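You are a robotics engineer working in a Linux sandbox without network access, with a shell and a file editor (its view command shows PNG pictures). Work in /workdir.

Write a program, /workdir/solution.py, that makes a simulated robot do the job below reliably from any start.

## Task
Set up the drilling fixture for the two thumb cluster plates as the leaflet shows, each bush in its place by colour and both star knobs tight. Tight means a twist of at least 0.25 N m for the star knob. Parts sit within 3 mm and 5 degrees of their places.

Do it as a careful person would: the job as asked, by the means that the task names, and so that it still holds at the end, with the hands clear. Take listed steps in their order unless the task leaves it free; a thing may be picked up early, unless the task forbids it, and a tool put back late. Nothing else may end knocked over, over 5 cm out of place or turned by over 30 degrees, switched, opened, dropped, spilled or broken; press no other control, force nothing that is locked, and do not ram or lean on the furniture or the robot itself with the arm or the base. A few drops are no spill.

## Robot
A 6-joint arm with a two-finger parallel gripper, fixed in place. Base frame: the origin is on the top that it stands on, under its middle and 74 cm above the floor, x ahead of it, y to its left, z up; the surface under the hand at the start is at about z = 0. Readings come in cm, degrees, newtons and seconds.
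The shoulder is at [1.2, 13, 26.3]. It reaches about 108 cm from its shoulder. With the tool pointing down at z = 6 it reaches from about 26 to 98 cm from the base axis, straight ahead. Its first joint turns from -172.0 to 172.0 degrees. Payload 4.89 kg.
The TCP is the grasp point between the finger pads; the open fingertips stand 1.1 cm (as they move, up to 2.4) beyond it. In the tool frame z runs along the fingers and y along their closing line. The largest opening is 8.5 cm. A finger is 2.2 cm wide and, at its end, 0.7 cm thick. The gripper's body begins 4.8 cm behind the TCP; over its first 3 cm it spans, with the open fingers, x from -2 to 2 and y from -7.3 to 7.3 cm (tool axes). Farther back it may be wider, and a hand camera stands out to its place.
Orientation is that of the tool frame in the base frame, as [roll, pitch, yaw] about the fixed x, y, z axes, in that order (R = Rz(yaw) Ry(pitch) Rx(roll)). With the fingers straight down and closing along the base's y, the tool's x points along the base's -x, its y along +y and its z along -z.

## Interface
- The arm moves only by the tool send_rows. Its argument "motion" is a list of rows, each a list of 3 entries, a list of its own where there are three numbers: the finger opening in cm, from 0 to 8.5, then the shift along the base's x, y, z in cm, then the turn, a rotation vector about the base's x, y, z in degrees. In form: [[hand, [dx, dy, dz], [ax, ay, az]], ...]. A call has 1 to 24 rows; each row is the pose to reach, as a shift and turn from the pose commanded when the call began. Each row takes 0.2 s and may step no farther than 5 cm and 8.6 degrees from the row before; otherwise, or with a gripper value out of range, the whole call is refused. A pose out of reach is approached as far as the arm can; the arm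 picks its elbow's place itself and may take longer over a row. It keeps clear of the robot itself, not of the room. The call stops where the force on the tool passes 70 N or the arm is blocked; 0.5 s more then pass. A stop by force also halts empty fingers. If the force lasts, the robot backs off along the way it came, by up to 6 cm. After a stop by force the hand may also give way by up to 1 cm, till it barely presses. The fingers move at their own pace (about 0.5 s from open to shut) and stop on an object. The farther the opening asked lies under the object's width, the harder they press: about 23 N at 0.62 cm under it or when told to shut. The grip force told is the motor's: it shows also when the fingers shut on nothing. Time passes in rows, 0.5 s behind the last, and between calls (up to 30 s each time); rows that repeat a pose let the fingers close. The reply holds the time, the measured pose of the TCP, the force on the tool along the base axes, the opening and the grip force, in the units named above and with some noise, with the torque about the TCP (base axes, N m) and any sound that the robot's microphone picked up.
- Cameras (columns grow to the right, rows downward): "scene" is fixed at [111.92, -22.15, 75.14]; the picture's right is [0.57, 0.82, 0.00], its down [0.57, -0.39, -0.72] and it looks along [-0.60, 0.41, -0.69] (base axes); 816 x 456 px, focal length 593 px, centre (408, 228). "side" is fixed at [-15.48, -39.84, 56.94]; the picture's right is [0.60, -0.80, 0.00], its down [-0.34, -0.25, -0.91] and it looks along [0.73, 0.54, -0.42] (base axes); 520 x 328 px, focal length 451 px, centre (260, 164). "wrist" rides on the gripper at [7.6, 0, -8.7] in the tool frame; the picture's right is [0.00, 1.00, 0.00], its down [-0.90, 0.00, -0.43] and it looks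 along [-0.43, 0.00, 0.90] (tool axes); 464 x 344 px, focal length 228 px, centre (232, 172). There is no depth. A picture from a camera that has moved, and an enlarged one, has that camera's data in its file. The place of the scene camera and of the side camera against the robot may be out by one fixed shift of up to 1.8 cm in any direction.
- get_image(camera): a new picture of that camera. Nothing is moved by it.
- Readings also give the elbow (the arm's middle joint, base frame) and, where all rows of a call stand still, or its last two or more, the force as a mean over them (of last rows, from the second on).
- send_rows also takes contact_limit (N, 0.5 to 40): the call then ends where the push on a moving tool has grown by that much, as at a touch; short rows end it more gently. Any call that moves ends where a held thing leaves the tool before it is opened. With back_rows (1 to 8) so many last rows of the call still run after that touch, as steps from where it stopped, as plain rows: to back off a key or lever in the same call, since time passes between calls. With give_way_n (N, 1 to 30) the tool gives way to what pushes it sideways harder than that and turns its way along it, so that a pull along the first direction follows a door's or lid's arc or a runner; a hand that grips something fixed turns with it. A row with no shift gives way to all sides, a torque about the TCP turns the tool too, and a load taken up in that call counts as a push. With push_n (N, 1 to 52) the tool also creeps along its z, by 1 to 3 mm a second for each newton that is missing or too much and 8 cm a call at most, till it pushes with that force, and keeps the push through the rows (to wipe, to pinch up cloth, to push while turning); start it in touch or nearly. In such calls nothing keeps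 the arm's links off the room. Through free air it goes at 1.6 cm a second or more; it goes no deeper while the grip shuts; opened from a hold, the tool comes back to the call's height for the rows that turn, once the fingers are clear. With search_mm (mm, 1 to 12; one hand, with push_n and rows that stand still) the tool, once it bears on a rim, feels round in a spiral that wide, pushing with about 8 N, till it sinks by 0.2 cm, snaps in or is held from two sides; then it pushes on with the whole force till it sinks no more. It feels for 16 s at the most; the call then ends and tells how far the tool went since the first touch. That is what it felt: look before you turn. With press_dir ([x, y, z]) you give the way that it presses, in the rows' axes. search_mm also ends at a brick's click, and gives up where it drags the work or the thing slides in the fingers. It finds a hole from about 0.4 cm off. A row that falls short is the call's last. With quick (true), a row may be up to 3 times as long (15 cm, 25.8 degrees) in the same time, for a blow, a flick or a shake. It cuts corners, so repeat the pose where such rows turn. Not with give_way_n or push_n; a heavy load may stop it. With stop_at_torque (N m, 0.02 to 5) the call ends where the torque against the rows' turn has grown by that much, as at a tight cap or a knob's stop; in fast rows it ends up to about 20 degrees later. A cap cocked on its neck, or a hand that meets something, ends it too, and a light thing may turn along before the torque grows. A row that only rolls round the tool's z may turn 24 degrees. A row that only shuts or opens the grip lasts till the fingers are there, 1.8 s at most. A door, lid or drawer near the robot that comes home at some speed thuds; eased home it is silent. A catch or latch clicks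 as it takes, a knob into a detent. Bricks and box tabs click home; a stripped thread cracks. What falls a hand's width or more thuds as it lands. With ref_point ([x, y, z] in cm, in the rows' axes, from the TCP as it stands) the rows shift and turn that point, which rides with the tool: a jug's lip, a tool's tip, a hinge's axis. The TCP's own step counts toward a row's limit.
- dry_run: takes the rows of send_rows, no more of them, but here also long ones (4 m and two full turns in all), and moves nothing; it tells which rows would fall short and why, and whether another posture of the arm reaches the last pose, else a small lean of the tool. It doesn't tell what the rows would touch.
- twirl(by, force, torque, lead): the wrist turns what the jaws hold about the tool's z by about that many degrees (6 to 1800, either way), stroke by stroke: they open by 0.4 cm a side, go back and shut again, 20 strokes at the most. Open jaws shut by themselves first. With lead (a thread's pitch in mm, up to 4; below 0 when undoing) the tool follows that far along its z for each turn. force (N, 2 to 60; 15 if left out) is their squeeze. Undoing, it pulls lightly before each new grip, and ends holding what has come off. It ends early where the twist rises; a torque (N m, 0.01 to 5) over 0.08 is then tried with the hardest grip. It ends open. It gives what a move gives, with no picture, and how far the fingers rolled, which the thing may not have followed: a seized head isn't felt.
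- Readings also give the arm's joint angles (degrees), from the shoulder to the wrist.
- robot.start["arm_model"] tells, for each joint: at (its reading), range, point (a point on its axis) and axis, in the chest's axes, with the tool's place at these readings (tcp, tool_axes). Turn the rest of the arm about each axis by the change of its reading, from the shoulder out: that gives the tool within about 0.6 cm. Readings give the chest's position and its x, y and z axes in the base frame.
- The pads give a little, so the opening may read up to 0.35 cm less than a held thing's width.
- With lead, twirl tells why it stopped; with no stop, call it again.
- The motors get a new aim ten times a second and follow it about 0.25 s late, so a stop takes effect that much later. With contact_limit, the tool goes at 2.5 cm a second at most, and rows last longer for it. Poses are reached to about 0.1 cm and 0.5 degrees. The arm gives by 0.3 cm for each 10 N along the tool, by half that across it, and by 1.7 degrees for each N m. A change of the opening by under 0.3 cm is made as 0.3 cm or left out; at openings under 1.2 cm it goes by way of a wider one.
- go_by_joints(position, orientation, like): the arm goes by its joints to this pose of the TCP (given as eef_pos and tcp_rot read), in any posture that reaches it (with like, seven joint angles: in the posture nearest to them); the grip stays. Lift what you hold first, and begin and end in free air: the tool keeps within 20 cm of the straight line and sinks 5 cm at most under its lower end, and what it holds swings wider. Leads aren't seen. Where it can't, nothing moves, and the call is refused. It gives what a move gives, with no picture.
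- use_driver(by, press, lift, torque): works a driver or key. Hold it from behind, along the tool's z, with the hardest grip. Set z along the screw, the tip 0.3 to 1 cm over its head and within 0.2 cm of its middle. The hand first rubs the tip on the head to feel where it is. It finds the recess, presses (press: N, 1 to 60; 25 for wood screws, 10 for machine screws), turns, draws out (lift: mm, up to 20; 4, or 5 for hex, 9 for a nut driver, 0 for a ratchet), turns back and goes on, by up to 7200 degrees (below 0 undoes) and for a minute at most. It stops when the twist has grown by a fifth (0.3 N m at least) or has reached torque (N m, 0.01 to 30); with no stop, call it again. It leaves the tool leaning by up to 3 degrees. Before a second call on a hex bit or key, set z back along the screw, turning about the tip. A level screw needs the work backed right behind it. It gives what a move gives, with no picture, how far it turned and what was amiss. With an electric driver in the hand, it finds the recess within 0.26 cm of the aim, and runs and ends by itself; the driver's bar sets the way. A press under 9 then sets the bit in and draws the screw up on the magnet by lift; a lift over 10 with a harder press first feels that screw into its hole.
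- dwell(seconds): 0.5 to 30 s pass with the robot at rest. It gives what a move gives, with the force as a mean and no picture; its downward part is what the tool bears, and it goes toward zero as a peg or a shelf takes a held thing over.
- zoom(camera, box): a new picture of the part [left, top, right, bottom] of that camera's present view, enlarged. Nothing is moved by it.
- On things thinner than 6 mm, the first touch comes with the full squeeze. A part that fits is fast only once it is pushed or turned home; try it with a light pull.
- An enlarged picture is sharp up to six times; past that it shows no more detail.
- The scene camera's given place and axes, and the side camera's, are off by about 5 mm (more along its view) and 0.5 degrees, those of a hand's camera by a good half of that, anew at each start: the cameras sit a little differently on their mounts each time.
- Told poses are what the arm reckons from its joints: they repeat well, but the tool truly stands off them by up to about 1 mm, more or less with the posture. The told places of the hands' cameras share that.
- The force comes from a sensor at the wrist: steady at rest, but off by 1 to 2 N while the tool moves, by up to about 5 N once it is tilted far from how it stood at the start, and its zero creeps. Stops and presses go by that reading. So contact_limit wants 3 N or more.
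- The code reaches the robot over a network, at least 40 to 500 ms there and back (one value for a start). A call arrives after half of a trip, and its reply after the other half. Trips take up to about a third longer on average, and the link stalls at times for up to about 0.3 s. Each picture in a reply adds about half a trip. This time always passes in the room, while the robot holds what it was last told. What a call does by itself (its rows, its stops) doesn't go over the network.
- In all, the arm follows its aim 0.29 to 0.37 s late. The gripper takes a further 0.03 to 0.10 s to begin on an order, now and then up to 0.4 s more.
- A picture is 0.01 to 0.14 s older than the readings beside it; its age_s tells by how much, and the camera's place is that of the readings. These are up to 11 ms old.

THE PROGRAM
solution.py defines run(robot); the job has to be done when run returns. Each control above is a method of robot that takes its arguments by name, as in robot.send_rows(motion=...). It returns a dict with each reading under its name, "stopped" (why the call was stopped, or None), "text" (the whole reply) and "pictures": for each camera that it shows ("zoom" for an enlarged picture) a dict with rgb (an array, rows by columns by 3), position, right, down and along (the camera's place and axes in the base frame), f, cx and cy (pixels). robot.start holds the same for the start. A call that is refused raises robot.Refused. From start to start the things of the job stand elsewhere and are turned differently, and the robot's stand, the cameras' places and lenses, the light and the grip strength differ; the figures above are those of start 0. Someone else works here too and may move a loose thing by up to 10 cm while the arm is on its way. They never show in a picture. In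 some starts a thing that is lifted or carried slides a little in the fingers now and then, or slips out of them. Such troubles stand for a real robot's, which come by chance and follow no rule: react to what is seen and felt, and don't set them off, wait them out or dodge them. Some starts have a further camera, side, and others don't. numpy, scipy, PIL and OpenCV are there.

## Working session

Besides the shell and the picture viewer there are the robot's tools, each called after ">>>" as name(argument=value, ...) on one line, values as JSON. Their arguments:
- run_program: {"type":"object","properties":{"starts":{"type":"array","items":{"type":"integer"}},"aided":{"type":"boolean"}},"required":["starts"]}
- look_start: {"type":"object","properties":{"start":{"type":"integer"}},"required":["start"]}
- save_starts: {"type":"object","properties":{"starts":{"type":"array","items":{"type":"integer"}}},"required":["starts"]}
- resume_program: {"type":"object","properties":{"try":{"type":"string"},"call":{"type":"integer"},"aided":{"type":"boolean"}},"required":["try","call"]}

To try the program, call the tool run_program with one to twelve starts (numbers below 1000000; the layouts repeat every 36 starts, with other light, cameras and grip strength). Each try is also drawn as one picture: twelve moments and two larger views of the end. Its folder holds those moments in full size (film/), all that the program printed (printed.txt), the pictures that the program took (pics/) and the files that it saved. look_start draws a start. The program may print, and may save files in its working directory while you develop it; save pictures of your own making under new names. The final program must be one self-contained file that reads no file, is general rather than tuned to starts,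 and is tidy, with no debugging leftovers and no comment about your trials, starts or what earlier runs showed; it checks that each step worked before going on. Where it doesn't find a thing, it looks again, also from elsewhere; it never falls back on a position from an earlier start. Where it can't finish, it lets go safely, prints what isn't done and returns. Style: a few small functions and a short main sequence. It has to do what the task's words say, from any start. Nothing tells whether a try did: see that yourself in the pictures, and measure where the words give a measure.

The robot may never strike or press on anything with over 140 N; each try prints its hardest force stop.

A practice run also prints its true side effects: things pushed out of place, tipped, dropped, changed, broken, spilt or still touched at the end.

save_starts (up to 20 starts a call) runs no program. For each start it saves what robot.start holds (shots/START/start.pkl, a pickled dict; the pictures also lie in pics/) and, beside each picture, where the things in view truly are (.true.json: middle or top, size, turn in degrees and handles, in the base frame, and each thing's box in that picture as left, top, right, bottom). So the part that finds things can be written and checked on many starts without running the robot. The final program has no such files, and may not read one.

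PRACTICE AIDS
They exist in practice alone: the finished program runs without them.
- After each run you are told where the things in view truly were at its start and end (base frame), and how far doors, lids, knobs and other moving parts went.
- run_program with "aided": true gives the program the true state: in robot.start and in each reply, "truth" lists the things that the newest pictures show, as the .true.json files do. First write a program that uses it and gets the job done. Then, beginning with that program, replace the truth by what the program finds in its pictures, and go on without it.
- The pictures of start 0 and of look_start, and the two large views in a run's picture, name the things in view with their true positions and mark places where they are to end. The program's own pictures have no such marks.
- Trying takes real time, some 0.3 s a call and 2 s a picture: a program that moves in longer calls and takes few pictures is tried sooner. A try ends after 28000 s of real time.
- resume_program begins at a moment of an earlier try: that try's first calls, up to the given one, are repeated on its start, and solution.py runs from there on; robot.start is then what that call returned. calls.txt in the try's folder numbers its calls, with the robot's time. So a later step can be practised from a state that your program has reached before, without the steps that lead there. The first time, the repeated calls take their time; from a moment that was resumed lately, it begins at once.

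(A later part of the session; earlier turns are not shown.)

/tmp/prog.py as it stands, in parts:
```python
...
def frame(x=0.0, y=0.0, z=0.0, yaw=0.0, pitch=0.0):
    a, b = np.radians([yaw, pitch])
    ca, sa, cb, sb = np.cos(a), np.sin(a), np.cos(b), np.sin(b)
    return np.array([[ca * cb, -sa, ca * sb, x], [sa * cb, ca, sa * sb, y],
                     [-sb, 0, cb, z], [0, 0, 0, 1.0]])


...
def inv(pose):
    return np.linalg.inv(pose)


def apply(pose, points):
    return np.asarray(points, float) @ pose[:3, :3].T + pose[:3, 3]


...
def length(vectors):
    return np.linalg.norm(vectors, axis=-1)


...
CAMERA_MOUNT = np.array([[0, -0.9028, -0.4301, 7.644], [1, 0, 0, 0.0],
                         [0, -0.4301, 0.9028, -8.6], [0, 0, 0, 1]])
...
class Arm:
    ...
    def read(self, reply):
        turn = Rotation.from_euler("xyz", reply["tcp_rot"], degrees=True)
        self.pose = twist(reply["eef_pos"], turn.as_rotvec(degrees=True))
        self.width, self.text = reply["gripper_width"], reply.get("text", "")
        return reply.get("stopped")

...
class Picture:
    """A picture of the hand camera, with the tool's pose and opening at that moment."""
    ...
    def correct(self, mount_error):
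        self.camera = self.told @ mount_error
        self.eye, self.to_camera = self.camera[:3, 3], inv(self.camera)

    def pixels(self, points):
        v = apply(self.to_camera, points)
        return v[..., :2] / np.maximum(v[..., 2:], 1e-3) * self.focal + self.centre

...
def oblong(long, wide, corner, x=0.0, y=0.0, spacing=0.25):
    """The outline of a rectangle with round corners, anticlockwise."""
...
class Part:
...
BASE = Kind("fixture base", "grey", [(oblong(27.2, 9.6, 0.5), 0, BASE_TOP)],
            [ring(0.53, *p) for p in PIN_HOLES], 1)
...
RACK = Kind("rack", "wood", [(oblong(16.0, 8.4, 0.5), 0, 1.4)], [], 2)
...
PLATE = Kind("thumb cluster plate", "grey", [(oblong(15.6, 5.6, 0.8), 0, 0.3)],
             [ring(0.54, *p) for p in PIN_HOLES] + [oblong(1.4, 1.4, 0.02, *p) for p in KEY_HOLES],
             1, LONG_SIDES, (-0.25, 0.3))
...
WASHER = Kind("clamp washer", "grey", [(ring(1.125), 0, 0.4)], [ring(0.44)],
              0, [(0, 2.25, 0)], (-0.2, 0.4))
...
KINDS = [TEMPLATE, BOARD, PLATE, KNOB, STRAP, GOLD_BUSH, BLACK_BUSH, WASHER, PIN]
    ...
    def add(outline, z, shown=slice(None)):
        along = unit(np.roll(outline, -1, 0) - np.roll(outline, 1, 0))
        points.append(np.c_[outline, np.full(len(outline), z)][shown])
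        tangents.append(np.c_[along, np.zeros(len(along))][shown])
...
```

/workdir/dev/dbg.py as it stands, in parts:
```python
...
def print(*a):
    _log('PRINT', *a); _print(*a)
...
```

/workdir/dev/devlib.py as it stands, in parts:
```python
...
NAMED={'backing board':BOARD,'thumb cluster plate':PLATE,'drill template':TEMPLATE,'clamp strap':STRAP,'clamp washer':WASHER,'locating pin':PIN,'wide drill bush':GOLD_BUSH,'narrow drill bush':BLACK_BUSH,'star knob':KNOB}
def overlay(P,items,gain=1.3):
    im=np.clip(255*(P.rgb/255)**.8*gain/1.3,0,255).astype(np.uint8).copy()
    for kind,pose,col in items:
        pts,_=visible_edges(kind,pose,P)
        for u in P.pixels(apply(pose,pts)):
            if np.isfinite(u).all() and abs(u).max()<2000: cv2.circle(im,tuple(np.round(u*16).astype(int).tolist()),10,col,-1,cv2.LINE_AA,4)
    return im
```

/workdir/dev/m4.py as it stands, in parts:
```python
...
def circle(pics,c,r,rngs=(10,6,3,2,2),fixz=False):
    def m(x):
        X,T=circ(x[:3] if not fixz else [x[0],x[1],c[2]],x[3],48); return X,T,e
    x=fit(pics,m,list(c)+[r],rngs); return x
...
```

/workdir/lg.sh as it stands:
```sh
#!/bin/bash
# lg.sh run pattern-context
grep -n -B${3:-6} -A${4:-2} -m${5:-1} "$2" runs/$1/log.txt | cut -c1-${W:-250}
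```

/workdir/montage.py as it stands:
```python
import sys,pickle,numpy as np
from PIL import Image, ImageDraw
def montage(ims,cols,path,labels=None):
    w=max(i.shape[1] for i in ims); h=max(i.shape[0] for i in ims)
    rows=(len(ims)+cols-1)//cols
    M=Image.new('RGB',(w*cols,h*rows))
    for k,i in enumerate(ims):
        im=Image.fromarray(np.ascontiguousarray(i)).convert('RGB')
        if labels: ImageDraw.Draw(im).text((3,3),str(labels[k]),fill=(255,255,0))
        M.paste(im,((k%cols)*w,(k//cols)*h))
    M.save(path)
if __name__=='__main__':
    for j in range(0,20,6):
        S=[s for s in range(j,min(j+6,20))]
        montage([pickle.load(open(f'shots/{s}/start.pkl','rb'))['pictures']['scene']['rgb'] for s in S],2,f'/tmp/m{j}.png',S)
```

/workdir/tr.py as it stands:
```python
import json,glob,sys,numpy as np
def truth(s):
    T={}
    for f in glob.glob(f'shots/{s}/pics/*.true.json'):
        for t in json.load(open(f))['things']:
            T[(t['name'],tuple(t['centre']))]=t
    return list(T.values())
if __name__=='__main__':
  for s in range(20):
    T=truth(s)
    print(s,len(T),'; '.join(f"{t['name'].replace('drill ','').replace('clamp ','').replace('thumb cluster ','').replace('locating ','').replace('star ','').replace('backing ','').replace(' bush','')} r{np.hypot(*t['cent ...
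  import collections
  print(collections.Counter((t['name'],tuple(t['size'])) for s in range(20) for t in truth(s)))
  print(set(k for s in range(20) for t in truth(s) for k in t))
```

>>> resume_program(try="013_start9", call=137)

```text
start 9: the program ran to its end; ended at 188 s after 13 calls; force stops 0; side effects: dj plate0 is still touched; picture: runs/014_start9/film.png
truly, at the start (base frame, cm): backing board middle [53.9, 4.3, 0.5], turned -50.0 degrees; thumb cluster plate middle [24.5, 7.4, 1.6], turned -76.0 degrees; thumb cluster plate middle [33.4, 9.9, 1.6], turned -74.0 degrees; drill template middle [68.7, -13.4, 0.5], turned -41.0 degrees; wide drill bush middle [52.9, -35.3, 1.0], turned -144.0 degrees; narrow drill bush middle [49.3, -31.2, 1.0], turned 79.0 degrees; narrow drill bush middle [71.1, -40.1, 1.0], turned -79.0 degrees; wide drill bush middle [60.4, -44.1, 1.0], turned -63.0 degrees; locating pin middle [67.0, -24.9, 3.0], turned -45.0 degrees; clamp strap middle [46.8, -23.2, 0.5], turned 176.0 degrees; clamp washer middle [72.6, -30.6, 2.2], turned -45.0 degrees; locating pin middle [69.8, -27.8, 3.0], turned -45.0 degrees; clamp strap middle [81.1, -23.5, 0.5], turned -43.0 degrees; clamp washer middle [75.5, -33.4, 2.2], turned -45.0 degrees; star knob middle [80.4, -36.8, 1.3], turned -174.0 degrees; star knob middle [89.7, -24.3, 1.3], turned 47.0 degrees
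truly, at the end (base frame, cm): backing board middle [52.0, -11.7, 2.3], turned -45.0 degrees; thumb cluster plate middle [24.6, 7.4, 1.6], turned -76.0 degrees; thumb cluster plate middle [52.1, -11.7, 2.9], turned -45.0 degrees; drill template middle [68.7, -13.4, 0.5], turned -41.0 degrees; wide drill bush middle [52.9, -35.3, 1.0], turned -144.0 degrees; narrow drill bush middle [49.3, -31.2, 1.0], turned 79.0 degrees; narrow drill bush middle [71.1, -40.1, 1.0], turned -79.0 degrees; wide drill bush middle [60.4, -44.1, 1.0], turned -63.0 degrees; locating pin middle [49.0, -6.7, 2.8], turned -45.0 degrees; clamp strap middle [46.8, -23.2, 0.5], turned 176.0 degrees; clamp washer middle [72.6, -30.6, 2.2], turned -45.0 degrees; locating pin middle [54.9, -16.4, 2.8], turned -44.0 degrees; clamp strap middle [81.1, -23.5, 0.5], turned -43.0 degrees; clamp washer middle [75.5, -33.4, 2.2], turned -45.0 degrees; star knob middle [80.4, -36.8, 1.3], turned -174.0 degrees; star knob middle [89.7, -24.3, 1.3], turned 47.0 degrees
time_s: 184.2
eef_pos: [23.9, 10.34, 2.86]
tcp_rot: [-179.7, -36.0, -75.9]
wrist_force: [0.0, 0.1, -0.5]
wrist_torque: [-0.05, 0.05, -0.04]
gripper_width: 6.85
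gripper_force: 0.0
joint angles: [30.8, 30.0, 0.0, 159.4, 178.0, 124.4, -69.9]
elbow: [23.9, 11.53, 63.11]
joints allow a turn about the tool's z of: [70.0, -100.0]
chest position: [-0.02, 0.0, 26.28]
chest axes: [[1.0, 0.0, 0.0], [0.0, 1.0, 0.0], [0.0, 0.0, 1.0]]
[0, 0, 2] would fall short: row 1 (row 1: the arm would meet the robot's body; short by 1.8 cm and 0.0 degrees; another posture of the arm reaches the last pose)
[0, 0, 4] would fall short: row 1 (row 1: the arm would meet the robot's body; short by 3.8 cm and 0.0 degrees; another posture of the arm reaches the last pose)
[0, 0, 6] would fall short: row 1 (row 1: the arm would meet the robot's body; short by 5.8 cm and 0.0 degrees; another posture of the arm reaches the last pose)
[0, 0, 9] would fall short: row 1 (row 1: the arm would meet the robot's body; short by 8.7 cm and 0.0 degrees; another posture of the arm reaches the last pose)
[0, 0, 15] would fall short: row 1 (row 1: the arm would meet the robot's body; short by 14.8 cm and 0.0 degrees; another posture of the arm reaches the last pose)
[3, 0, 4] every row is in reach
[3, -3, 4] would fall short: row 1 (row 1: the arm would meet the robot's body; short by 5.8 cm and 0.0 degrees; no clear posture reaches the last pose from here; it does with the tool turned by [3.0, -12.0, 9.0] degrees about the base axes)
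[0, -4, 4] would fall short: row 1 (row 1: the arm would meet the robot's body; short by 5.7 cm and 0.0 degrees; another posture of the arm reaches the last pose)
[0, 4, 4] every row is in reach
[6, 0, 6] every row is in reach
[-2, 0, 0] would fall short: row 1 (row 1: the arm would meet the robot's body; short by 2.0 cm and 0.0 degrees; no clear posture reaches the last pose from here; it does with the tool turned by [-12.0, 6.0, -6.0] degrees about the base axes)
[-4, 0, 0] would fall short: row 1 (row 1: the arm would meet the robot's body; short by 4.0 cm and 0.0 degrees; no clear posture reaches the last pose from here; it does with the tool turned by [-29.0, -7.0, 0.0] degrees about the base axes)
```

```bash
cd /workdir; cat > solution.py <<'EOF'
import re, numpy as np
def probe(robot,w):
    out=[]
    for d in ([0,0,12],[-6,0,0],[0,-12,0],[0,12,0],[1,0,12],[2,0,12],[3,0,12],[0,2,12],[0,4,12],[0,6,12],[-3,12,0],[-6,12,0],[-9,12,0],[0,0,-6],[-6,0,-6],[2,-12,0],[4,-12,0]):
        t=robot.dry_run(motion=[[w,d,[0,0,0]]])["text"]
        m=re.search(r'row 1: (.*?); short by ([\d.]+)',t)
        out.append(f"{d}:"+('ok' if not m else '%s %s'%(m.group(1)[-4:],(np.array(d)*(1-float(m.group(2))/np.linalg.norm(d))).round(1).tolist())))
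    print(' | '.join(out))
def run(robot):
    probe(robot,6.8); probe(robot,0)
    r=robot.send_rows(motion=[[0,[0,0,0],[0,0,0]]]*3)
    probe(robot,0); probe(robot,6.8)
EOF
```

```text
(no output)
```

>>> resume_program(try="013_start9", call=137)

```text
start 9: the program ran to its end; ended at 197 s after 69 calls; force stops 0; side effects: dj plate0 is still touched; picture: runs/015_start9/film.png
truly, at the start (base frame, cm): backing board middle [53.9, 4.3, 0.5], turned -50.0 degrees; thumb cluster plate middle [24.5, 7.4, 1.6], turned -76.0 degrees; thumb cluster plate middle [33.4, 9.9, 1.6], turned -74.0 degrees; drill template middle [68.7, -13.4, 0.5], turned -41.0 degrees; wide drill bush middle [52.9, -35.3, 1.0], turned -144.0 degrees; narrow drill bush middle [49.3, -31.2, 1.0], turned 79.0 degrees; narrow drill bush middle [71.1, -40.1, 1.0], turned -79.0 degrees; wide drill bush middle [60.4, -44.1, 1.0], turned -63.0 degrees; locating pin middle [67.0, -24.9, 3.0], turned -45.0 degrees; clamp strap middle [46.8, -23.2, 0.5], turned 176.0 degrees; clamp washer middle [72.6, -30.6, 2.2], turned -45.0 degrees; locating pin middle [69.8, -27.8, 3.0], turned -45.0 degrees; clamp strap middle [81.1, -23.5, 0.5], turned -43.0 degrees; clamp washer middle [75.5, -33.4, 2.2], turned -45.0 degrees; star knob middle [80.4, -36.8, 1.3], turned -174.0 degrees; star knob middle [89.7, -24.3, 1.3], turned 47.0 degrees
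truly, at the end (base frame, cm): backing board middle [52.0, -11.7, 2.3], turned -45.0 degrees; thumb cluster plate middle [24.6, 7.4, 1.6], turned -76.0 degrees; thumb cluster plate middle [52.1, -11.7, 2.9], turned -45.0 degrees; drill template middle [68.7, -13.4, 0.5], turned -41.0 degrees; wide drill bush middle [52.9, -35.3, 1.0], turned -144.0 degrees; narrow drill bush middle [49.3, -31.2, 1.0], turned 79.0 degrees; narrow drill bush middle [71.1, -40.1, 1.0], turned -79.0 degrees; wide drill bush middle [60.4, -44.1, 1.0], turned -63.0 degrees; locating pin middle [49.0, -6.7, 2.8], turned -45.0 degrees; clamp strap middle [46.8, -23.2, 0.5], turned 176.0 degrees; clamp washer middle [72.6, -30.6, 2.2], turned -45.0 degrees; locating pin middle [54.9, -16.4, 2.8], turned -44.0 degrees; clamp strap middle [81.1, -23.5, 0.5], turned -43.0 degrees; clamp washer middle [75.5, -33.4, 2.2], turned -45.0 degrees; star knob middle [80.4, -36.8, 1.3], turned -174.0 degrees; star knob middle [89.7, -24.3, 1.3], turned 47.0 degrees
[0, 0, 12]:body [0.0, 0.0, 0.2] | [-6, 0, 0]:body [-0.0, 0.0, 0.0] | [0, -12, 0]:body [0.0, -0.0, 0.0] | [0, 12, 0]:ok | [1, 0, 12]:ok | [2, 0, 12]:ok | [3, 0, 12]:ok | [0, 2, 12]:ok | [0, 4, 12]:ok | [0, 6, 12]:ok | [-3, 12, 0]:ok | [-6, 12, 0]:ok | [-9, 12, 0]:ok | [0, 0, -6]:body [0.0, 0.0, -4.6] | [-6, 0, -6]:body [0.0, -0.0, 0.0] | [2, -12, 0]:body [-0.0, 0.0, -0.0] | [4, -12, 0]:body [0.0, -0.0, 0.0]
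[0, 0, 12]:body [0.0, 0.0, 0.2] | [-6, 0, 0]:body [-0.0, 0.0, 0.0] | [0, -12, 0]:body [0.0, -0.0, 0.0] | [0, 12, 0]:ok | [1, 0, 12]:ok | [2, 0, 12]:ok | [3, 0, 12]:ok | [0, 2, 12]:ok | [0, 4, 12]:ok | [0, 6, 12]:ok | [-3, 12, 0]:ok | [-6, 12, 0]:ok | [-9, 12, 0]:ok | [0, 0, -6]:body [0.0, 0.0, -4.6] | [-6, 0, -6]:body [0.0, -0.0, 0.0] | [2, -12, 0]:body [-0.0, 0.0, -0.0] | [4, -12, 0]:body [0.0, -0.0, 0.0]
[0, 0, 12]:body [0.0, 0.0, 0.2] | [-6, 0, 0]:body [-0.0, 0.0, 0.0] | [0, -12, 0]:body [0.0, -0.0, 0.0] | [0, 12, 0]:ok | [1, 0, 12]:ok | [2, 0, 12]:ok | [3, 0, 12]:ok | [0, 2, 12]:ok | [0, 4, 12]:ok | [0, 6, 12]:ok | [-3, 12, 0]:ok | [-6, 12, 0]:ok | [-9, 12, 0]:ok | [0, 0, -6]:body [0.0, 0.0, -4.6] | [-6, 0, -6]:body [0.0, -0.0, 0.0] | [2, -12, 0]:body [-0.0, 0.0, -0.0] | [4, -12, 0]:body [0.0, -0.0, 0.0]
[0, 0, 12]:body [0.0, 0.0, 0.2] | [-6, 0, 0]:body [-0.0, 0.0, 0.0] | [0, -12, 0]:body [0.0, -0.0, 0.0] | [0, 12, 0]:ok | [1, 0, 12]:ok | [2, 0, 12]:ok | [3, 0, 12]:ok | [0, 2, 12]:ok | [0, 4, 12]:ok | [0, 6, 12]:ok | [-3, 12, 0]:ok | [-6, 12, 0]:ok | [-9, 12, 0]:ok | [0, 0, -6]:body [0.0, 0.0, -4.6] | [-6, 0, -6]:body [0.0, -0.0, 0.0] | [2, -12, 0]:body [-0.0, 0.0, -0.0] | [4, -12, 0]:body [0.0, -0.0, 0.0]
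```

```bash
cd /workdir; cat > dev/d1.py <<'EOF'
from devlib import *
import os; os.chdir('/workdir')
from tr import truth
ims=[]
for s in (0,2,9,12,8,16,18,19):
    im=np.full((330,300,3),255,np.uint8)
    px=lambda p:(np.c_[(p[:,0]+2)*6,(35-p[:,1])*5*1.0]*1).astype(np.int32)
    px=lambda p:np.c_[(p[:,0])*5,(36-p[:,1])*5].astype(np.int32)
    cv2.polylines(im,[px(oblong(26.0, 34.7, 0.1, 2.5, -4.15, 0.6))],True,(0,0,0))
    cv2.circle(im,tuple(px(np.array([[6.,0]]))[0].tolist()),4,(0,0,0),-1)
    for t in truth(s):
        k=NAMED.get(t['name'])
        if k: cv2.polylines(im,[px(apply(frame(*t['centre'],t['yaw']),np.c_[k.outline,0*k.outline[:,0]]))],True,(200,0,0) if k is PLATE else (0,120,0))
    cv2.putText(im,str(s),(5,20),0,.7,(0,0,255),2); im[:,-1]=0; im[-1]=0
    ims.append(im)
cv2.imwrite('/tmp/d1.png',np.vstack([np.hstack(ims[:4]),np.hstack(ims[4:])])[...,::-1])
for s in range(20): print(s,[(t['centre'][:2],t['yaw']) for t in truth(s) if 'plate' in t['name']])
EOF
cd dev; python3 d1.py
```

```text
0 [([22.6, 12.0], 16.0), ([19.9, 20.8], 18.0), ([66.2, 29.6], 177.0)]
1 [([32.9, -4.2], -29.0), ([37.2, 3.9], -27.0), ([38.8, -32.7], -50.0)]
2 [([21.5, -19.2], -84.0), ([30.7, -17.9], -81.0), ([29.9, -56.6], -86.0)]
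3 [([27.1, 16.5], 26.0), ([22.8, 24.6], 28.0), ([66.5, 35.4], 13.0)]
4 [([37.1, -3.8], -43.0), ([43.3, 3.0], -41.0), ([68.7, -29.2], -50.0)]
5 [([33.6, 12.8], 17.0), ([30.7, 21.6], 19.0), ([70.5, 27.9], -16.0)]
6 [([29.3, 18.0], 3.0), ([28.7, 27.2], 5.0), ([72.9, 41.3], 6.0)]
7 [([26.8, 19.1], -5.0), ([27.5, 28.3], -3.0), ([66.9, 33.6], -17.0)]
8 [([26.5, -14.4], -7.0), ([27.4, -5.3], -5.0), ([76.4, -31.1], 151.0)]
9 [([24.5, 7.4], -76.0), ([33.4, 9.9], -74.0), ([68.7, -13.4], -41.0)]
10 [([20.6, 22.4], -13.0), ([22.5, 31.4], -11.0), ([59.8, 38.4], -4.0)]
11 [([34.3, -4.2], -34.0), ([39.3, 3.6], -32.0), ([42.6, -29.5], -99.0)]
12 [([21.2, -8.0], -104.0), ([30.1, -10.1], -102.0), ([39.9, -45.3], -98.0)]
13 [([31.2, 10.6], -57.0), ([38.8, 15.8], -55.0), ([66.9, -10.7], -50.0)]
14 [([27.5, 20.6], 7.0), ([26.2, 29.7], 9.0), ([72.5, 30.6], -15.0)]
15 [([28.7, -6.5], -46.0), ([35.2, 0.1], -44.0), ([54.7, -12.3], 126.0)]
16 [([30.3, -5.2], -79.0), ([39.3, -3.3], -77.0), ([75.8, -21.2], -61.0)]
17 [([29.1, 15.8], -24.0), ([32.7, 24.3], -22.0), ([62.6, 36.3], -2.0)]
18 [([33.1, -9.0], -51.0), ([40.2, -3.1], -49.0), ([65.8, -24.5], -56.0)]
19 [([35.2, 6.4], 16.0), ([32.5, 15.2], 18.0), ([71.9, 28.3], -7.0)]
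```

View /tmp/d1.png

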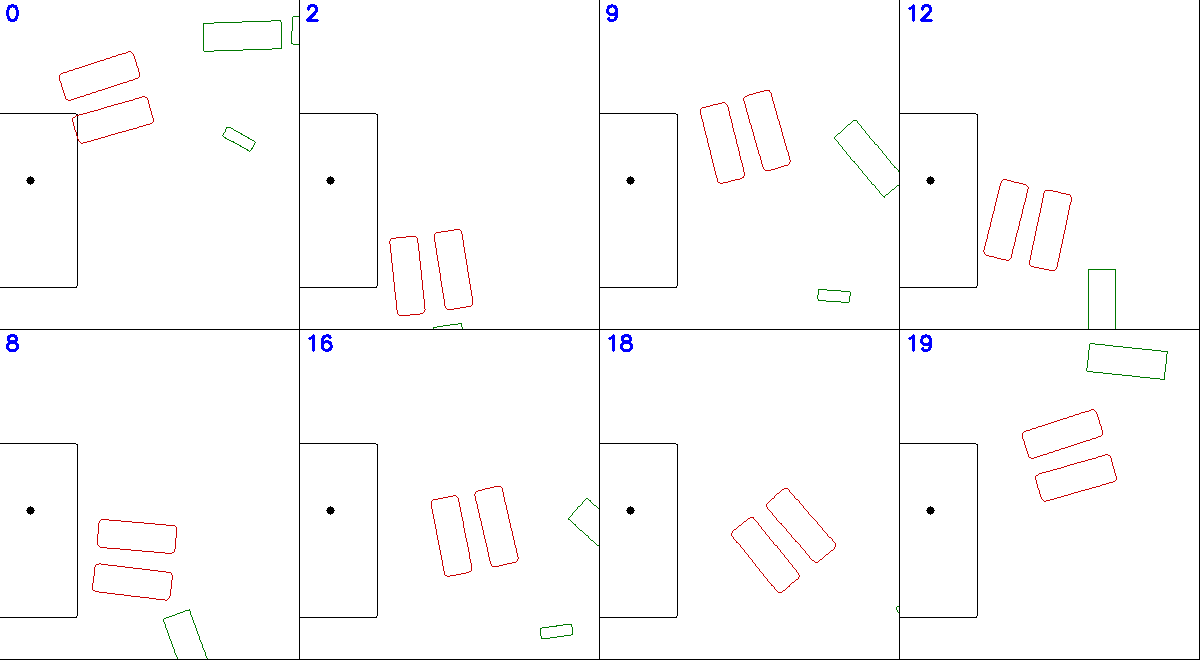

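```bash
cd /workdir; cat > solution.py <<'EOF'
def run(robot):
    s=robot.start
    print({k:s[k] for k in ('eef_pos','tcp_rot','joint angles','gripper_width')})
    r = robot.twirl(by=1800, force=20, torque=0.4, lead=1.25)
    print(r["text"])
    robot.get_image(camera="wrist")
EOF
grep -h twirl runs/013_*/log.txt | sed 's/twirl {[^}]*}//; s/stopped: the twist at the wrist rose to the torque asked for/T/' | cut -c1-130
```

```text
 587.3 c421       | fingers rolled: 1050.0 strokes: 7 [-9.78 -0.01  9.47] [-0.3 -0.2 -0.7] w 5.68 []
 652.6 c422       | fingers rolled: 900.0 strokes: 6 [-9.75  0.03  9.22] [ 0.1 -0.2 -1.4] w 5.68 []
 662.2 c423       | stops so far: 1, the hardest at 70 N stopped: the force on the tool passed its limit at 70 N (the readings are
 689.8 c424       | stops so far: 1, the hardest at 70 N fingers rolled: 225.0 strokes: 4 T [-9.72  0.02  9.09] [ 0.7  0.4 -0.4] w
 786.7 c448       | stops so far: 1, the hardest at 70 N fingers rolled: 1050.0 strokes: 7 [9.8  0.01 9.68] [-0.5  0.4  0. ] w 5.6
 852.2 c449       | stops so far: 1, the hardest at 70 N fingers rolled: 900.0 strokes: 6 [9.85 0.04 9.45] [ 0.4  0.1 -0.8] w 5.68
 888.1 c450       | stops so far: 1, the hardest at 70 N fingers rolled: 225.0 strokes: 4 T [9.86 0.01 9.32] [ 1.3 -0.3 -0.2] w 5.
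 573.9 c395       | fingers rolled: 1050.0 strokes: 7 [-9.8  -0.03  9.73] [ 1.4  1.  -0.7] w 5.69 []
 637.0 c396       | fingers rolled: 900.0 strokes: 6 [-9.77 -0.03  9.46] [ 0.5  0.7 -0.7] w 5.69 []
 672.8 c397       | fingers rolled: 234.0 strokes: 4 T [-9.74 -0.01  9.33] [ 0.4  0.8 -1.3] w 5.69 []
 789.7 c439       | fingers rolled: 1060.0 strokes: 7 [9.82 0.01 9.9 ] [ 1.1  0.7 -0.7] w 5.69 []
 854.8 c440       | fingers rolled: 900.0 strokes: 6 [9.86 0.05 9.66] [ 0.5  0.1 -0.4] w 5.69 []
 902.0 c441       | fingers rolled: 382.0 strokes: 5 T [ 9.81 -0.01  9.54] [ 0.7  0.9 -1.1] w 5.69 []
 527.6 c386       | fingers rolled: 1050.0 strokes: 7 [-9.85  0.02  9.51] [ 0.1 -0.7 -0.5] w 5.57 []
 589.4 c387       | fingers rolled: 900.0 strokes: 6 [-9.82  0.07  9.19] [ 0.  -0.4 -0.3] w 5.57 []
 625.1 c388       | fingers rolled: 230.0 strokes: 4 T [-9.76  0.09  9.08] [ 0.  -0.4 -0.1] w 5.68 []
 719.7 c412       | fingers rolled: 1050.0 strokes: 7 [9.8  0.04 9.22] [-0.1 -0.5  0. ] w 5.57 []
 782.7 c413       | fingers rolled: 900.0 strokes: 6 [9.8  0.02 9.1 ] [-0.2 -0.3 -0.3] w 5.57 []
 817.2 c414       | fingers rolled: 236.0 strokes: 4 T [9.8  0.04 9.05] [ 0.3 -0.9 -0.3] w 5.57 []
 603.7 c391       | fingers rolled: 1050.0 strokes: 7 [-9.82 -0.05  9.51] [-0.2  0.  -0.3] w 5.67 []
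 667.6 c392       | fingers rolled: 900.0 strokes: 6 [-9.82 -0.03  9.13] [-0.6 -0.1 -0.2] w 5.67 []
 704.1 c393       | fingers rolled: 225.0 strokes: 4 T [-9.81 -0.02  8.99] [-0.5  0.3  0.2] w 5.67 []
 805.4 c416       | fingers rolled: 1060.0 strokes: 7 [ 9.79 -0.02  9.65] [-0.4  0.2  0. ] w 5.72 []
 871.4 c417       | fingers rolled: 900.0 strokes: 6 [ 9.72 -0.06  9.3 ] [ 0.3  0.2 -0.1] w 5.72 []
 908.1 c418       | fingers rolled: 225.0 strokes: 4 T [ 9.75 -0.01  9.26] [-0.2  0.  -0.2] w 5.72 []
 600.5 c379       | fingers rolled: 1050.0 strokes: 7 [-9.87 -0.    9.48] [-0.9  0.8  0.9] w 5.67 []
 663.4 c380       | fingers rolled: 900.0 strokes: 6 [-9.88 -0.04  9.21] [-0.7  0.3  0. ] w 5.67 []
 699.9 c381       | fingers rolled: 227.0 strokes: 4 T [-9.77 -0.    9.14] [-0.6  0.5  0.2] w 5.67 []
 798.4 c404       | fingers rolled: 1050.0 strokes: 7 [ 9.76 -0.04  9.69] [-0.9  0.   1. ] w 5.67 []
 864.1 c405       | fingers rolled: 900.0 strokes: 6 [9.66 0.   9.47] [-0.6  0.3  0.3] w 5.67 []
 901.4 c406       | fingers rolled: 227.0 strokes: 4 T [ 9.74 -0.04  9.42] [-0.9 -0.2  1.8] w 5.55 []
 699.1 c399       | fingers rolled: 1040.0 strokes: 7 [-9.65 -0.07  9.63] [ 0.4 -0.2  0. ] w 5.67 []
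 765.9 c400       | fingers rolled: 900.0 strokes: 6 [-9.72  0.01  9.39] [-0.5 -0.3 -0.3] w 5.67 []
 802.1 c401       | fingers rolled: 250.0 strokes: 4 T [-9.67  0.06  9.26] [-0.2 -0.2 -0.2] w 5.67 []
 933.9 c444       | fingers rolled: 1050.0 strokes: 7 [ 9.93 -0.06  9.71] [ 0.  -0.2 -0.5] w 5.67 []
1001.0 c445       | fingers rolled: 900.0 strokes: 6 [ 9.86 -0.02  9.54] [ 0.2  0.  -0.4] w 5.67 []
1037.4 c446       | fingers rolled: 225.0 strokes: 4 T [9.88 0.   9.5 ] [ 0.6 -0.1 -0.3] w 5.67 []
```

>>> resume_program(try="013_start1", call=422)

```text
start 1: the program ran to its end; ended at 662 s after 2 calls; force stops 1, the hardest at 70 N; side effects: none; picture: runs/016_start1/film.png
truly, at the start (base frame, cm): backing board middle [55.7, -13.5, 0.5], turned -41.0 degrees; thumb cluster plate middle [32.9, -4.2, 1.6], turned -29.0 degrees; thumb cluster plate middle [37.2, 3.9, 1.6], turned -27.0 degrees; drill template middle [38.8, -32.7, 0.5], turned -50.0 degrees; wide drill bush middle [47.8, -42.2, 1.0], turned -91.0 degrees; narrow drill bush middle [52.8, -40.9, 1.0], turned -124.0 degrees; narrow drill bush middle [65.6, -57.4, 1.0], turned -62.0 degrees; wide drill bush middle [54.0, -57.5, 1.0], turned -67.0 degrees; locating pin middle [68.2, -39.1, 3.0], turned -47.0 degrees; clamp strap middle [76.4, -34.3, 0.5], turned -27.0 degrees; clamp washer middle [73.7, -44.9, 2.2], turned -47.0 degrees; locating pin middle [70.9, -42.0, 3.0], turned -47.0 degrees; clamp strap middle [67.9, -26.6, 0.5], turned -24.0 degrees; clamp washer middle [76.4, -47.8, 2.2], turned -47.0 degrees; star knob middle [79.8, -41.3, 1.3], turned 142.0 degrees; star knob middle [87.8, -39.1, 1.3], turned -42.0 degrees
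truly, at the end (base frame, cm): backing board middle [52.0, -25.8, 2.3], turned -45.0 degrees; thumb cluster plate middle [52.0, -25.8, 2.9], turned -45.0 degrees; thumb cluster plate middle [52.0, -25.8, 3.2], turned -45.0 degrees; drill template middle [51.9, -25.9, 3.8], turned -45.0 degrees; wide drill bush middle [48.5, -24.2, 4.4], turned -95.0 degrees; narrow drill bush middle [51.9, -24.0, 4.4], turned -94.0 degrees; narrow drill bush middle [51.6, -27.4, 4.4], turned -137.0 degrees; wide drill bush middle [55.0, -27.1, 4.4], turned -53.0 degrees; locating pin middle [49.0, -20.9, 2.8], turned -45.0 degrees; clamp strap middle [58.9, -32.8, 4.8], turned -45.0 degrees; clamp washer middle [45.1, -18.9, 5.5], turned -47.0 degrees; locating pin middle [54.9, -30.5, 2.8], turned -45.0 degrees; clamp strap middle [45.1, -18.9, 4.8], turned -45.0 degrees; clamp washer middle [58.9, -32.7, 5.5], turned -47.0 degrees; star knob middle [45.0, -18.9, 7.1], turned -14.0 degrees; star knob middle [87.8, -39.1, 1.3], turned -42.0 degrees
{'eef_pos': [45.04, -18.85, 9.21], 'tcp_rot': [-179.6, 0.3, -13.9], 'joint angles': [-43.9, 15.6, 0.0, 133.8, 148.9, 89.8, 150.0], 'gripper_width': 5.68}
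time_s: 662.2
eef_pos: [45.06, -18.84, 9.2]
tcp_rot: [-179.8, -0.4, 166.2]
wrist_force: [0.4, -0.1, -0.6]
wrist_torque: [-0.03, -0.02, -0.01]
gripper_width: 3.76
gripper_force: 17.1
joint angles: [-43.5, 15.7, 0.0, 133.8, 149.2, 90.4, -29.8]
elbow: [14.79, -7.41, 67.21]
chest position: [-0.01, 0.0, 26.3]
chest axes: [[1.0, 0.0, 0.0], [0.0, 1.0, 0.0], [0.0, 0.0, 1.0]]
stops so far: 1, the hardest at 70 N
stopped: the force on the tool passed its limit at 70 N (the readings are from after the stop); the commanded pose is now the measured one
fingers rolled: 0.0
strokes: 0
```

```bash
cd /workdir; cat > dev/d3.py <<'EOF'
import re,sys,glob,numpy as np,collections
np.set_printoptions(precision=2,suppress=True,linewidth=200)
V=lambda s:np.array(s.split(),float)
S=collections.defaultdict(list)
for f in sorted(glob.glob('/workdir/runs/%s_*/log.txt'%sys.argv[1])):
    L=open(f).read().split('\n'); name=f.split('/')[-2]; n=0; ns=0
    for i,l in enumerate(L):
        m=re.search(r'fit (\w+) (.*) share ([\d.]+) d \[(.*?)\] rot \[(.*?)\]',l)
        if m and m[1] in('pick','is_fitted'): S[m[1],m[2]].append(float(m[3]))
        if m and m[1]=='look_in_hand' and 'base' not in m[2] and 'look_in_hand' not in L[i-1]:
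            m2=re.search(r'fit (\w+) (.*) share ([\d.]+) d \[(.*?)\] rot \[(.*?)\]',L[i+1]); S['hand',m[2]].append(float(m[3])); S['free',m[2]].append(float(m2[3]))
            if np.linalg.norm(V(m[4]))>.2 or float(m2[3])-float(m[3])>.12: print(name,l[7:12],m[2],m[3],V(m[4]),V(m[5])[2],'|',m2[3],V(m2[4]),V(m2[5]))
        if 'search_mm' in l:
            ns+=1; a=re.findall(r'\[([-\d. ]+)\] \[',L[i-2]); b=re.findall(r'\[([-\d. ]+)\] \[',l); h=[x for x in L[i-6:i] if 'hover' in x]
            if a and b: print('   search',name,l[7:12],re.search(r'look_in_hand (.*) share',L[i-5])[1] if 'look_in_hand' in L[i-5] else '',V(b[-1])-V(a[-1]),h[-1][17:] if h else '')
for k in sorted(S): print(k,len(S[k]),np.percentile(S[k],[0,10,50]))
EOF
python3 dev/d3.py 013
```

```text
013_start11 c48   locating pin 0.60 [-0.14  0.04  0.  ] -0.0 | 0.81 [-0.23  0.09 -0.11] [ 2.11  3.5  -0.  ]
   search 013_start11 c53   locating pin [-0.09 -0.25 -1.43] hover part at [-6.05  1.19  2.88] base seen at [ 0.01 -0.06  0.  ] share 0.93
013_start11 c344  clamp washer 0.82 [ 0.19 -0.07  0.  ] 0.0 | 0.87 [ 0.28 -0.13 -0.17] [-2.   -1.63 -0.01]
013_start11 c367  clamp washer 0.78 [ 0.14 -0.1   0.  ] 0.0 | 0.91 [ 0.35 -0.22 -0.36] [-3.2  -4.03  0.01]
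   search 013_start11 c372  clamp washer [ 0.24  0.09 -1.31] hover part at [10.27  0.13  7.65] base seen at [ 0.21 -0.02  0.  ] share 0.76
013_start11 c415  star knob 0.79 [ 0.14 -0.15  0.  ] 0.55 | 0.85 [ 0.16 -0.17 -0.06] [-0.05  0.67 -0.28]
013_start14 c70   locating pin 0.85 [-0.08 -0.01  0.  ] 0.0 | 1.00 [-0.02 -0.02 -0.04] [-0.27 -0.56 -0.  ]
013_start14 c258  black bush 0.61 [ 0.03 -0.01  0.  ] 0.0 | 0.87 [ 0.01 -0.34  0.68] [4.05 0.04 0.16]
013_start15 c70   locating pin 0.86 [-0.02  0.06  0.  ] 0.0 | 1.00 [ 0.02  0.04 -0.03] [-0.03 -0.56 -0.  ]
013_start15 c295  backing board 0.67 [-0.04  0.05  0.  ] -0.41 | 0.98 [-0.04  0.05 -0.  ] [ 1.14  0.44 -0.16]
013_start15 c316  backing board 0.31 [-0.05 -0.12  0.  ] 0.22 | 0.85 [-0.05  0.04  1.02] [ 6.4   3.35 -0.19]
013_start15 c337  backing board 0.58 [-0.02  0.07 -0.  ] -0.4 | 0.99 [-0.01  0.09 -0.01] [1.37 1.09 0.02]
013_start15 c358  backing board 0.31 [ 0.01 -0.1   0.  ] 0.78 | 0.95 [0. 0. 1.] [5.72 4.34 0.17]
013_start2 c147  thumb cluster plate 0.77 [ 0.02 -0.05  0.  ] 0.16 | 0.94 [0.01 0.02 0.09] [-0.19  0.05  0.16]
013_start2 c358  clamp washer 0.79 [ 0.01 -0.09 -0.  ] 0.0 | 0.92 [-0.   -0.31 -0.36] [-5.54  3.42  0.05]
   search 013_start2 c363  clamp washer [ 0.18  0.08 -1.59] hover part at [10.11 -0.03  7.6 ] base seen at [0.11 0.01 0.  ] share 0.75
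013_start2 c407  star knob 0.39 [-0.   -0.26  0.  ] -0.17 | 0.83 [-0.03  0.01  0.47] [ 0.52  0.62 -0.01]
013_start3 c70   locating pin 0.84 [-0.05 -0.03  0.  ] -0.0 | 0.97 [-0.04 -0.02  0.03] [ 0.34 -0.8  -0.  ]
013_start3 c411  star knob 0.62 [0.03 0.02 0.  ] 0.21 | 0.76 [ 0.07  0.02 -0.1 ] [-0.88  0.27 -0.27]
013_start4 c70   locating pin 0.79 [-0.03  0.07  0.  ] 0.0 | 1.00 [ 0.01  0.02 -0.05] [-0.42 -0.28 -0.  ]
013_start4 c306  clamp strap 0.73 [0.09 0.05 0.  ] 0.48 | 0.94 [ 0.13 -0.   -0.1 ] [-0.01  0.3   0.16]
   search 013_start4 c333  clamp washer [-0.12  0.06 -1.32] hover part at [-9.83  0.03  7.97] base seen at [0.02 0.05 0.  ] share 0.56
013_start4 c374  star knob 0.61 [ 0.01  0.04 -0.  ] 0.04 | 0.83 [ 0.04  0.   -0.11] [0.65 0.47 0.13]
   search 013_start5 c231  gold bush [-0.25 -0.36 -0.82] hover part at [3.07 1.2  5.57] base seen at [ 0.04 -0.01  0.  ] share 0.84
   search 013_start5 c256  black bush [-0.17 -0.09 -0.92] hover part at [-1.41  1.3   5.49] base seen at [-0.  0.  0.] share 0.86
   search 013_start5 c283  black bush [ 0.15  0.04 -0.79] hover part at [ 0.73 -1.28  5.5 ] base seen at [0.03 0.01 0.  ] share 0.74
013_start5 c349  clamp washer 0.71 [ 0.07 -0.06  0.  ] 0.0 | 0.85 [ 0.06 -0.05  0.03] [-0.48  1.88 -0.  ]
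013_start5 c394  star knob 0.72 [ 0.06 -0.07 -0.  ] -0.62 | 0.90 [ 0.07 -0.05 -0.06] [0.61 1.15 0.12]
013_start5 c420  star knob 0.63 [ 0.12 -0.07  0.  ] -0.19 | 0.85 [ 0.21 -0.06 -0.11] [0.39 0.4  0.15]
013_start5 c439  star knob 0.70 [ 0.05 -0.02  0.  ] -0.27 | 0.91 [ 0.07 -0.01 -0.08] [ 0.06  0.93 -0.15]
013_start7 c70   locating pin 0.77 [ 0.04 -0.01  0.  ] 0.0 | 1.00 [ 0.11  0.02 -0.06] [ 0.27 -0.44  0.  ]
   search 013_start7 c99   backing board [ 0.1  -0.01 -0.02] hover part at [0.03 0.02 6.55] base seen at [ 0.   -0.01 -0.  ] share 0.60
013_start7 c101  backing board 0.20 [-0.4  -0.46  0.  ] -1.56 | 0.37 [-0.32 -0.1   0.71] [-8.63 -9.02  1.85]
   search 013_start7 c106  backing board [ 0.11 -0.1  -0.05] hover part at [ 0.04 -0.07  5.66] base seen at [ 0.01 -0.01  0.  ] share 0.52
013_start7 c108  backing board 0.24 [-0.22 -0.43 -0.  ] -0.89 | 0.46 [-0.11 -0.15  0.84] [-2.55 -9.45  1.87]
   search 013_start7 c113  backing board [ 0.08 -0.05 -0.06] hover part at [-0.09 -0.26  6.58] base seen at [ 0.01 -0.01  0.  ] share 0.53
013_start8 c47   locating pin 0.87 [-0.01  0.03  0.  ] -0.0 | 1.00 [-0.05  0.07  0.1 ] [-0.75 -0.77  0.  ]
013_start8 c70   locating pin 0.85 [-0.02  0.01 -0.  ] -0.0 | 1.00 [-0.07  0.04  0.1 ] [-0.92 -0.61 -0.  ]
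013_start8 c243  drill template 0.70 [-0.04  0.05  0.  ] -0.25 | 0.86 [-0.05  0.04 -0.09] [-0.63  0.33 -0.29]
('free', 'backing board') 19 [0.37 0.45 0.96]
('free', 'black bush') 14 [0.82 0.88 0.91]
('free', 'clamp strap') 12 [0.82 0.85 0.94]
('free', 'clamp washer') 12 [0.66 0.71 0.78]
('free', 'drill template') 13 [0.83 0.83 0.96]
('free', 'gold bush') 14 [0.89 0.91 0.94]
('free', 'locating pin') 24 [0.53 0.66 1.  ]
('free', 'star knob') 14 [0.74 0.75 0.84]
('free', 'thumb cluster plate') 18 [0.89 0.89 0.94]
('hand', 'backing board') 19 [0.2  0.3  0.89]
('hand', 'black bush') 14 [0.61 0.77 0.89]
('hand', 'clamp strap') 12 [0.73 0.83 0.89]
('hand', 'clamp washer') 12 [0.61 0.66 0.71]
('hand', 'drill template') 13 [0.7  0.75 0.84]
('hand', 'gold bush') 14 [0.87 0.87 0.91]
('hand', 'locating pin') 24 [0.6  0.8  0.92]
('hand', 'star knob') 14 [0.39 0.61 0.71]
('hand', 'thumb cluster plate') 18 [0.77 0.86 0.91]
('is_fitted', 'backing board') 10 [0.74 0.8  0.85]
('is_fitted', 'black bush') 13 [0.83 0.84 0.9 ]
('is_fitted', 'clamp strap') 12 [0.68 0.69 0.81]
('is_fitted', 'clamp washer') 12 [0.67 0.7  0.79]
('is_fitted', 'drill template') 7 [0.91 0.93 0.95]
('is_fitted', 'gold bush') 14 [0.88 0.88 0.92]
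('is_fitted', 'locating pin') 24 [0.74 0.75 0.8 ]
('is_fitted', 'star knob') 48 [0.17 0.19 0.27]
('is_fitted', 'thumb cluster plate') 18 [0.87 0.9  0.93]
('pick', 'backing board') 17 [0.46 0.5  0.99]
('pick', 'black bush') 19 [0.82 0.85 0.89]
('pick', 'clamp strap') 12 [0.79 0.79 0.84]
('pick', 'clamp washer') 12 [0.7  0.72 0.86]
('pick', 'drill template') 15 [0.06 0.48 0.91]
('pick', 'gold bush') 15 [0.84 0.85 0.89]
('pick', 'locating pin') 24 [0.86 0.9  0.94]
('pick', 'star knob') 14 [0.76 0.82 0.91]
('pick', 'thumb cluster plate') 26 [0.71 0.72 0.94]
```

```bash
cd /workdir; grep -h " cal " runs/013_*/log.txt runs/011_*/log.txt| cut -c1-120; ./lg.sh 013_start5 search_mm 9 3 | sed 's/stopped in row.*tool got//'; cat > dev/d4.py <<'EOF'
from devlib import *
def pic(d):
    P=Picture.__new__(Picture); P.rgb=cv2.imdecode(d['jpg'],1).astype(np.float32)
    P.smooth=cv2.GaussianBlur(np.sqrt(P.rgb),(0,0),0.9); P.grain=0.04+2.5*np.median(length(P.smooth[::4,1::4]-P.smooth[::4,::4]))
    P.focal,P.centre,P.told,P.opening=d['focal'],d['centre'],d['told'],d['opening']; P.tool=P.told@inv(CAMERA_MOUNT); P.correct(inv(d['told'])@d['camera']); P.fields={}; return P
K={k.name:k for k in KINDS+[BASE,RACK]}
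def fits(run,who=None,kind=None):
    for f in sorted(glob.glob(f'/workdir/runs/{run}/fits.pkl')):
        seen=set()
        for F in pickle.load(open(f,'rb'))['fits']:
            if (who is None or F['who']==who) and (kind is None or kind in F['kind']) and F['n'] not in seen:
                seen.add(F['n']); F['run']=f.split('/')[-2]; yield F
if __name__=='__main__':
    ims=[]
    for F in list(fits('013_*','look_in_hand','washer'))[::2]:
        P=pic(F['pics'][0]); c=P.pixels(apply(F['pose'],WASHER.middle)).astype(int)
        for im in (overlay(P,[]),overlay(P,[(WASHER,F['pose'],(255,0,0))])): ims.append(im[max(0,c[1]-95):c[1]+95,c[0]-105:c[0]+105])
    cv2.imwrite('/tmp/d.png',np.vstack([np.hstack(ims[0::2]),np.hstack(ims[1::2])])[...,::-1])
EOF
cd dev; python3 d4.py
```

```text
  31.9 c31   cal [49.83 18.55  0.  ] 0.01 [ 0.12 -0.1  -0.15] [-0.19 -0.08 -0.06]
  34.3 c31   cal [ 51.92 -25.74   0.  ] -44.99 [-0.08 -0.19  0.56] [ 0.09 -0.3   0.28]
  34.9 c32   cal [ 59.07 -18.65   0.  ] -45.0 [0.03 0.51 0.37] [ 0.08 -0.2   0.21]
  34.2 c31   cal [55.08 18.51  0.  ] 0.01 [-0.02 -0.29  0.24] [ 0.32 -0.69  0.13]
  32.5 c31   cal [ 52.01 -25.85   0.  ] -44.99 [ 0.25  0.35 -0.36] [-0.19  0.24  0.27]
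  36.9 c35   cal [ 18.41 -44.96   0.  ] -90.02 [-0.26  0.17 -0.97] [ 0.23 -0.17 -0.19]
  38.4 c31   cal [54.98 23.55  0.  ] -0.0 [0.1  0.28 0.35] [-0.17  0.1   0.16]
  37.7 c31   cal [ 52.   -25.83   0.  ] -44.97 [-0.07  0.14 -0.1 ] [ 0.06 -0.22 -0.04]
  42.6 c32   cal [59.92 18.49  0.  ] 0.0 [ 0.06 -0.13 -0.68] [-0.19 -0.04  0.09]
  37.3 c31   cal [54.79 23.53  0.  ] -0.09 [-0.02 -0.01  0.18] [-0.11  0.29  0.44]
  45.6 c31   cal [ 51.95 -25.75   0.  ] -45.01 [-0.03 -0.27  0.07] [-0.06  0.05 -0.21]
  35.1 c31   cal [ 52.01 -11.67   0.  ] -44.97 [-0.03  0.07 -0.34] [-0.14  0.02 -0.03]
  41.0 c31   cal [50.06 28.48  0.  ] 0.02 [ 0.05  0.02 -0.58] [-0.08 -0.1   0.28]
  28.6 c31   cal [ 51.99 -11.61   0.  ] -44.89 [-0.11 -0.02 -0.38] [0.12 0.03 0.  ]
  34.6 c31   cal [59.89 28.51 -0.  ] 0.02 [ 0.16  0.05 -0.1 ] [0.01 0.1  0.11]
95- 324.7 c215    plan gold bush [30.74 -6.74  0.6 ] tilt 0 cpu 0.7 dry 0 cost 2.0 lean 0 hold 0.64 drop 0.00 tool [0.  0.  3.6] take 0.1/3.15 leave 0.0/3.15
96- 333.4 c218      fit pick gold bush share 0.89 d [-0.02  0.03  0.  ] rot [0. 0. 0.]
97- 337.6 c220      lower missing -0.03 w 3.16
98- 346.9 c226      fit look_in_hand gold bush share 0.93 d [ 0.07 -0.1   0.  ] rot [0. 0. 0.]
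99- 346.9 c226      fit look_in_hand gold bush share 0.95 d [-0.03 -0.11  0.11] rot [-0.79  2.43  0.  ]
100- 346.9 c227      fit look_in_hand fixture base share 0.84 d [ 0.04 -0.01  0.  ] rot [0.   0.   0.05]
101- 346.9 c227      hover part at [3.07 1.2  5.57] base seen at [ 0.04 -0.01  0.  ] share 0.84
102- 352.5 c230      send_rows {'contact_limit': 8} |  [3.   1.32 7.78] [-0.6 -0.3  0.6] w 1.95 []
103- 352.5 c230      lower missing 0.89 w 1.95
104: 371.1 c231      send_rows {'push_n': 10, 'search_mm': 4, 'press_dir': [0, 0, -1]} | 0.0001, 1.0]] [2.75 0.96 6.96] [6.  8.7 7.3] w 1.95 []
105- 375.3 c234      fit is_fitted gold bush share 0.93 d [-0.21 -0.21  0.  ] rot [ 0.    0.   -0.05]
106- 375.3 c234  DONE gold bush
107- 380.1 c238    near [('black bush', [14.8, -7.1, -0.0])]
```

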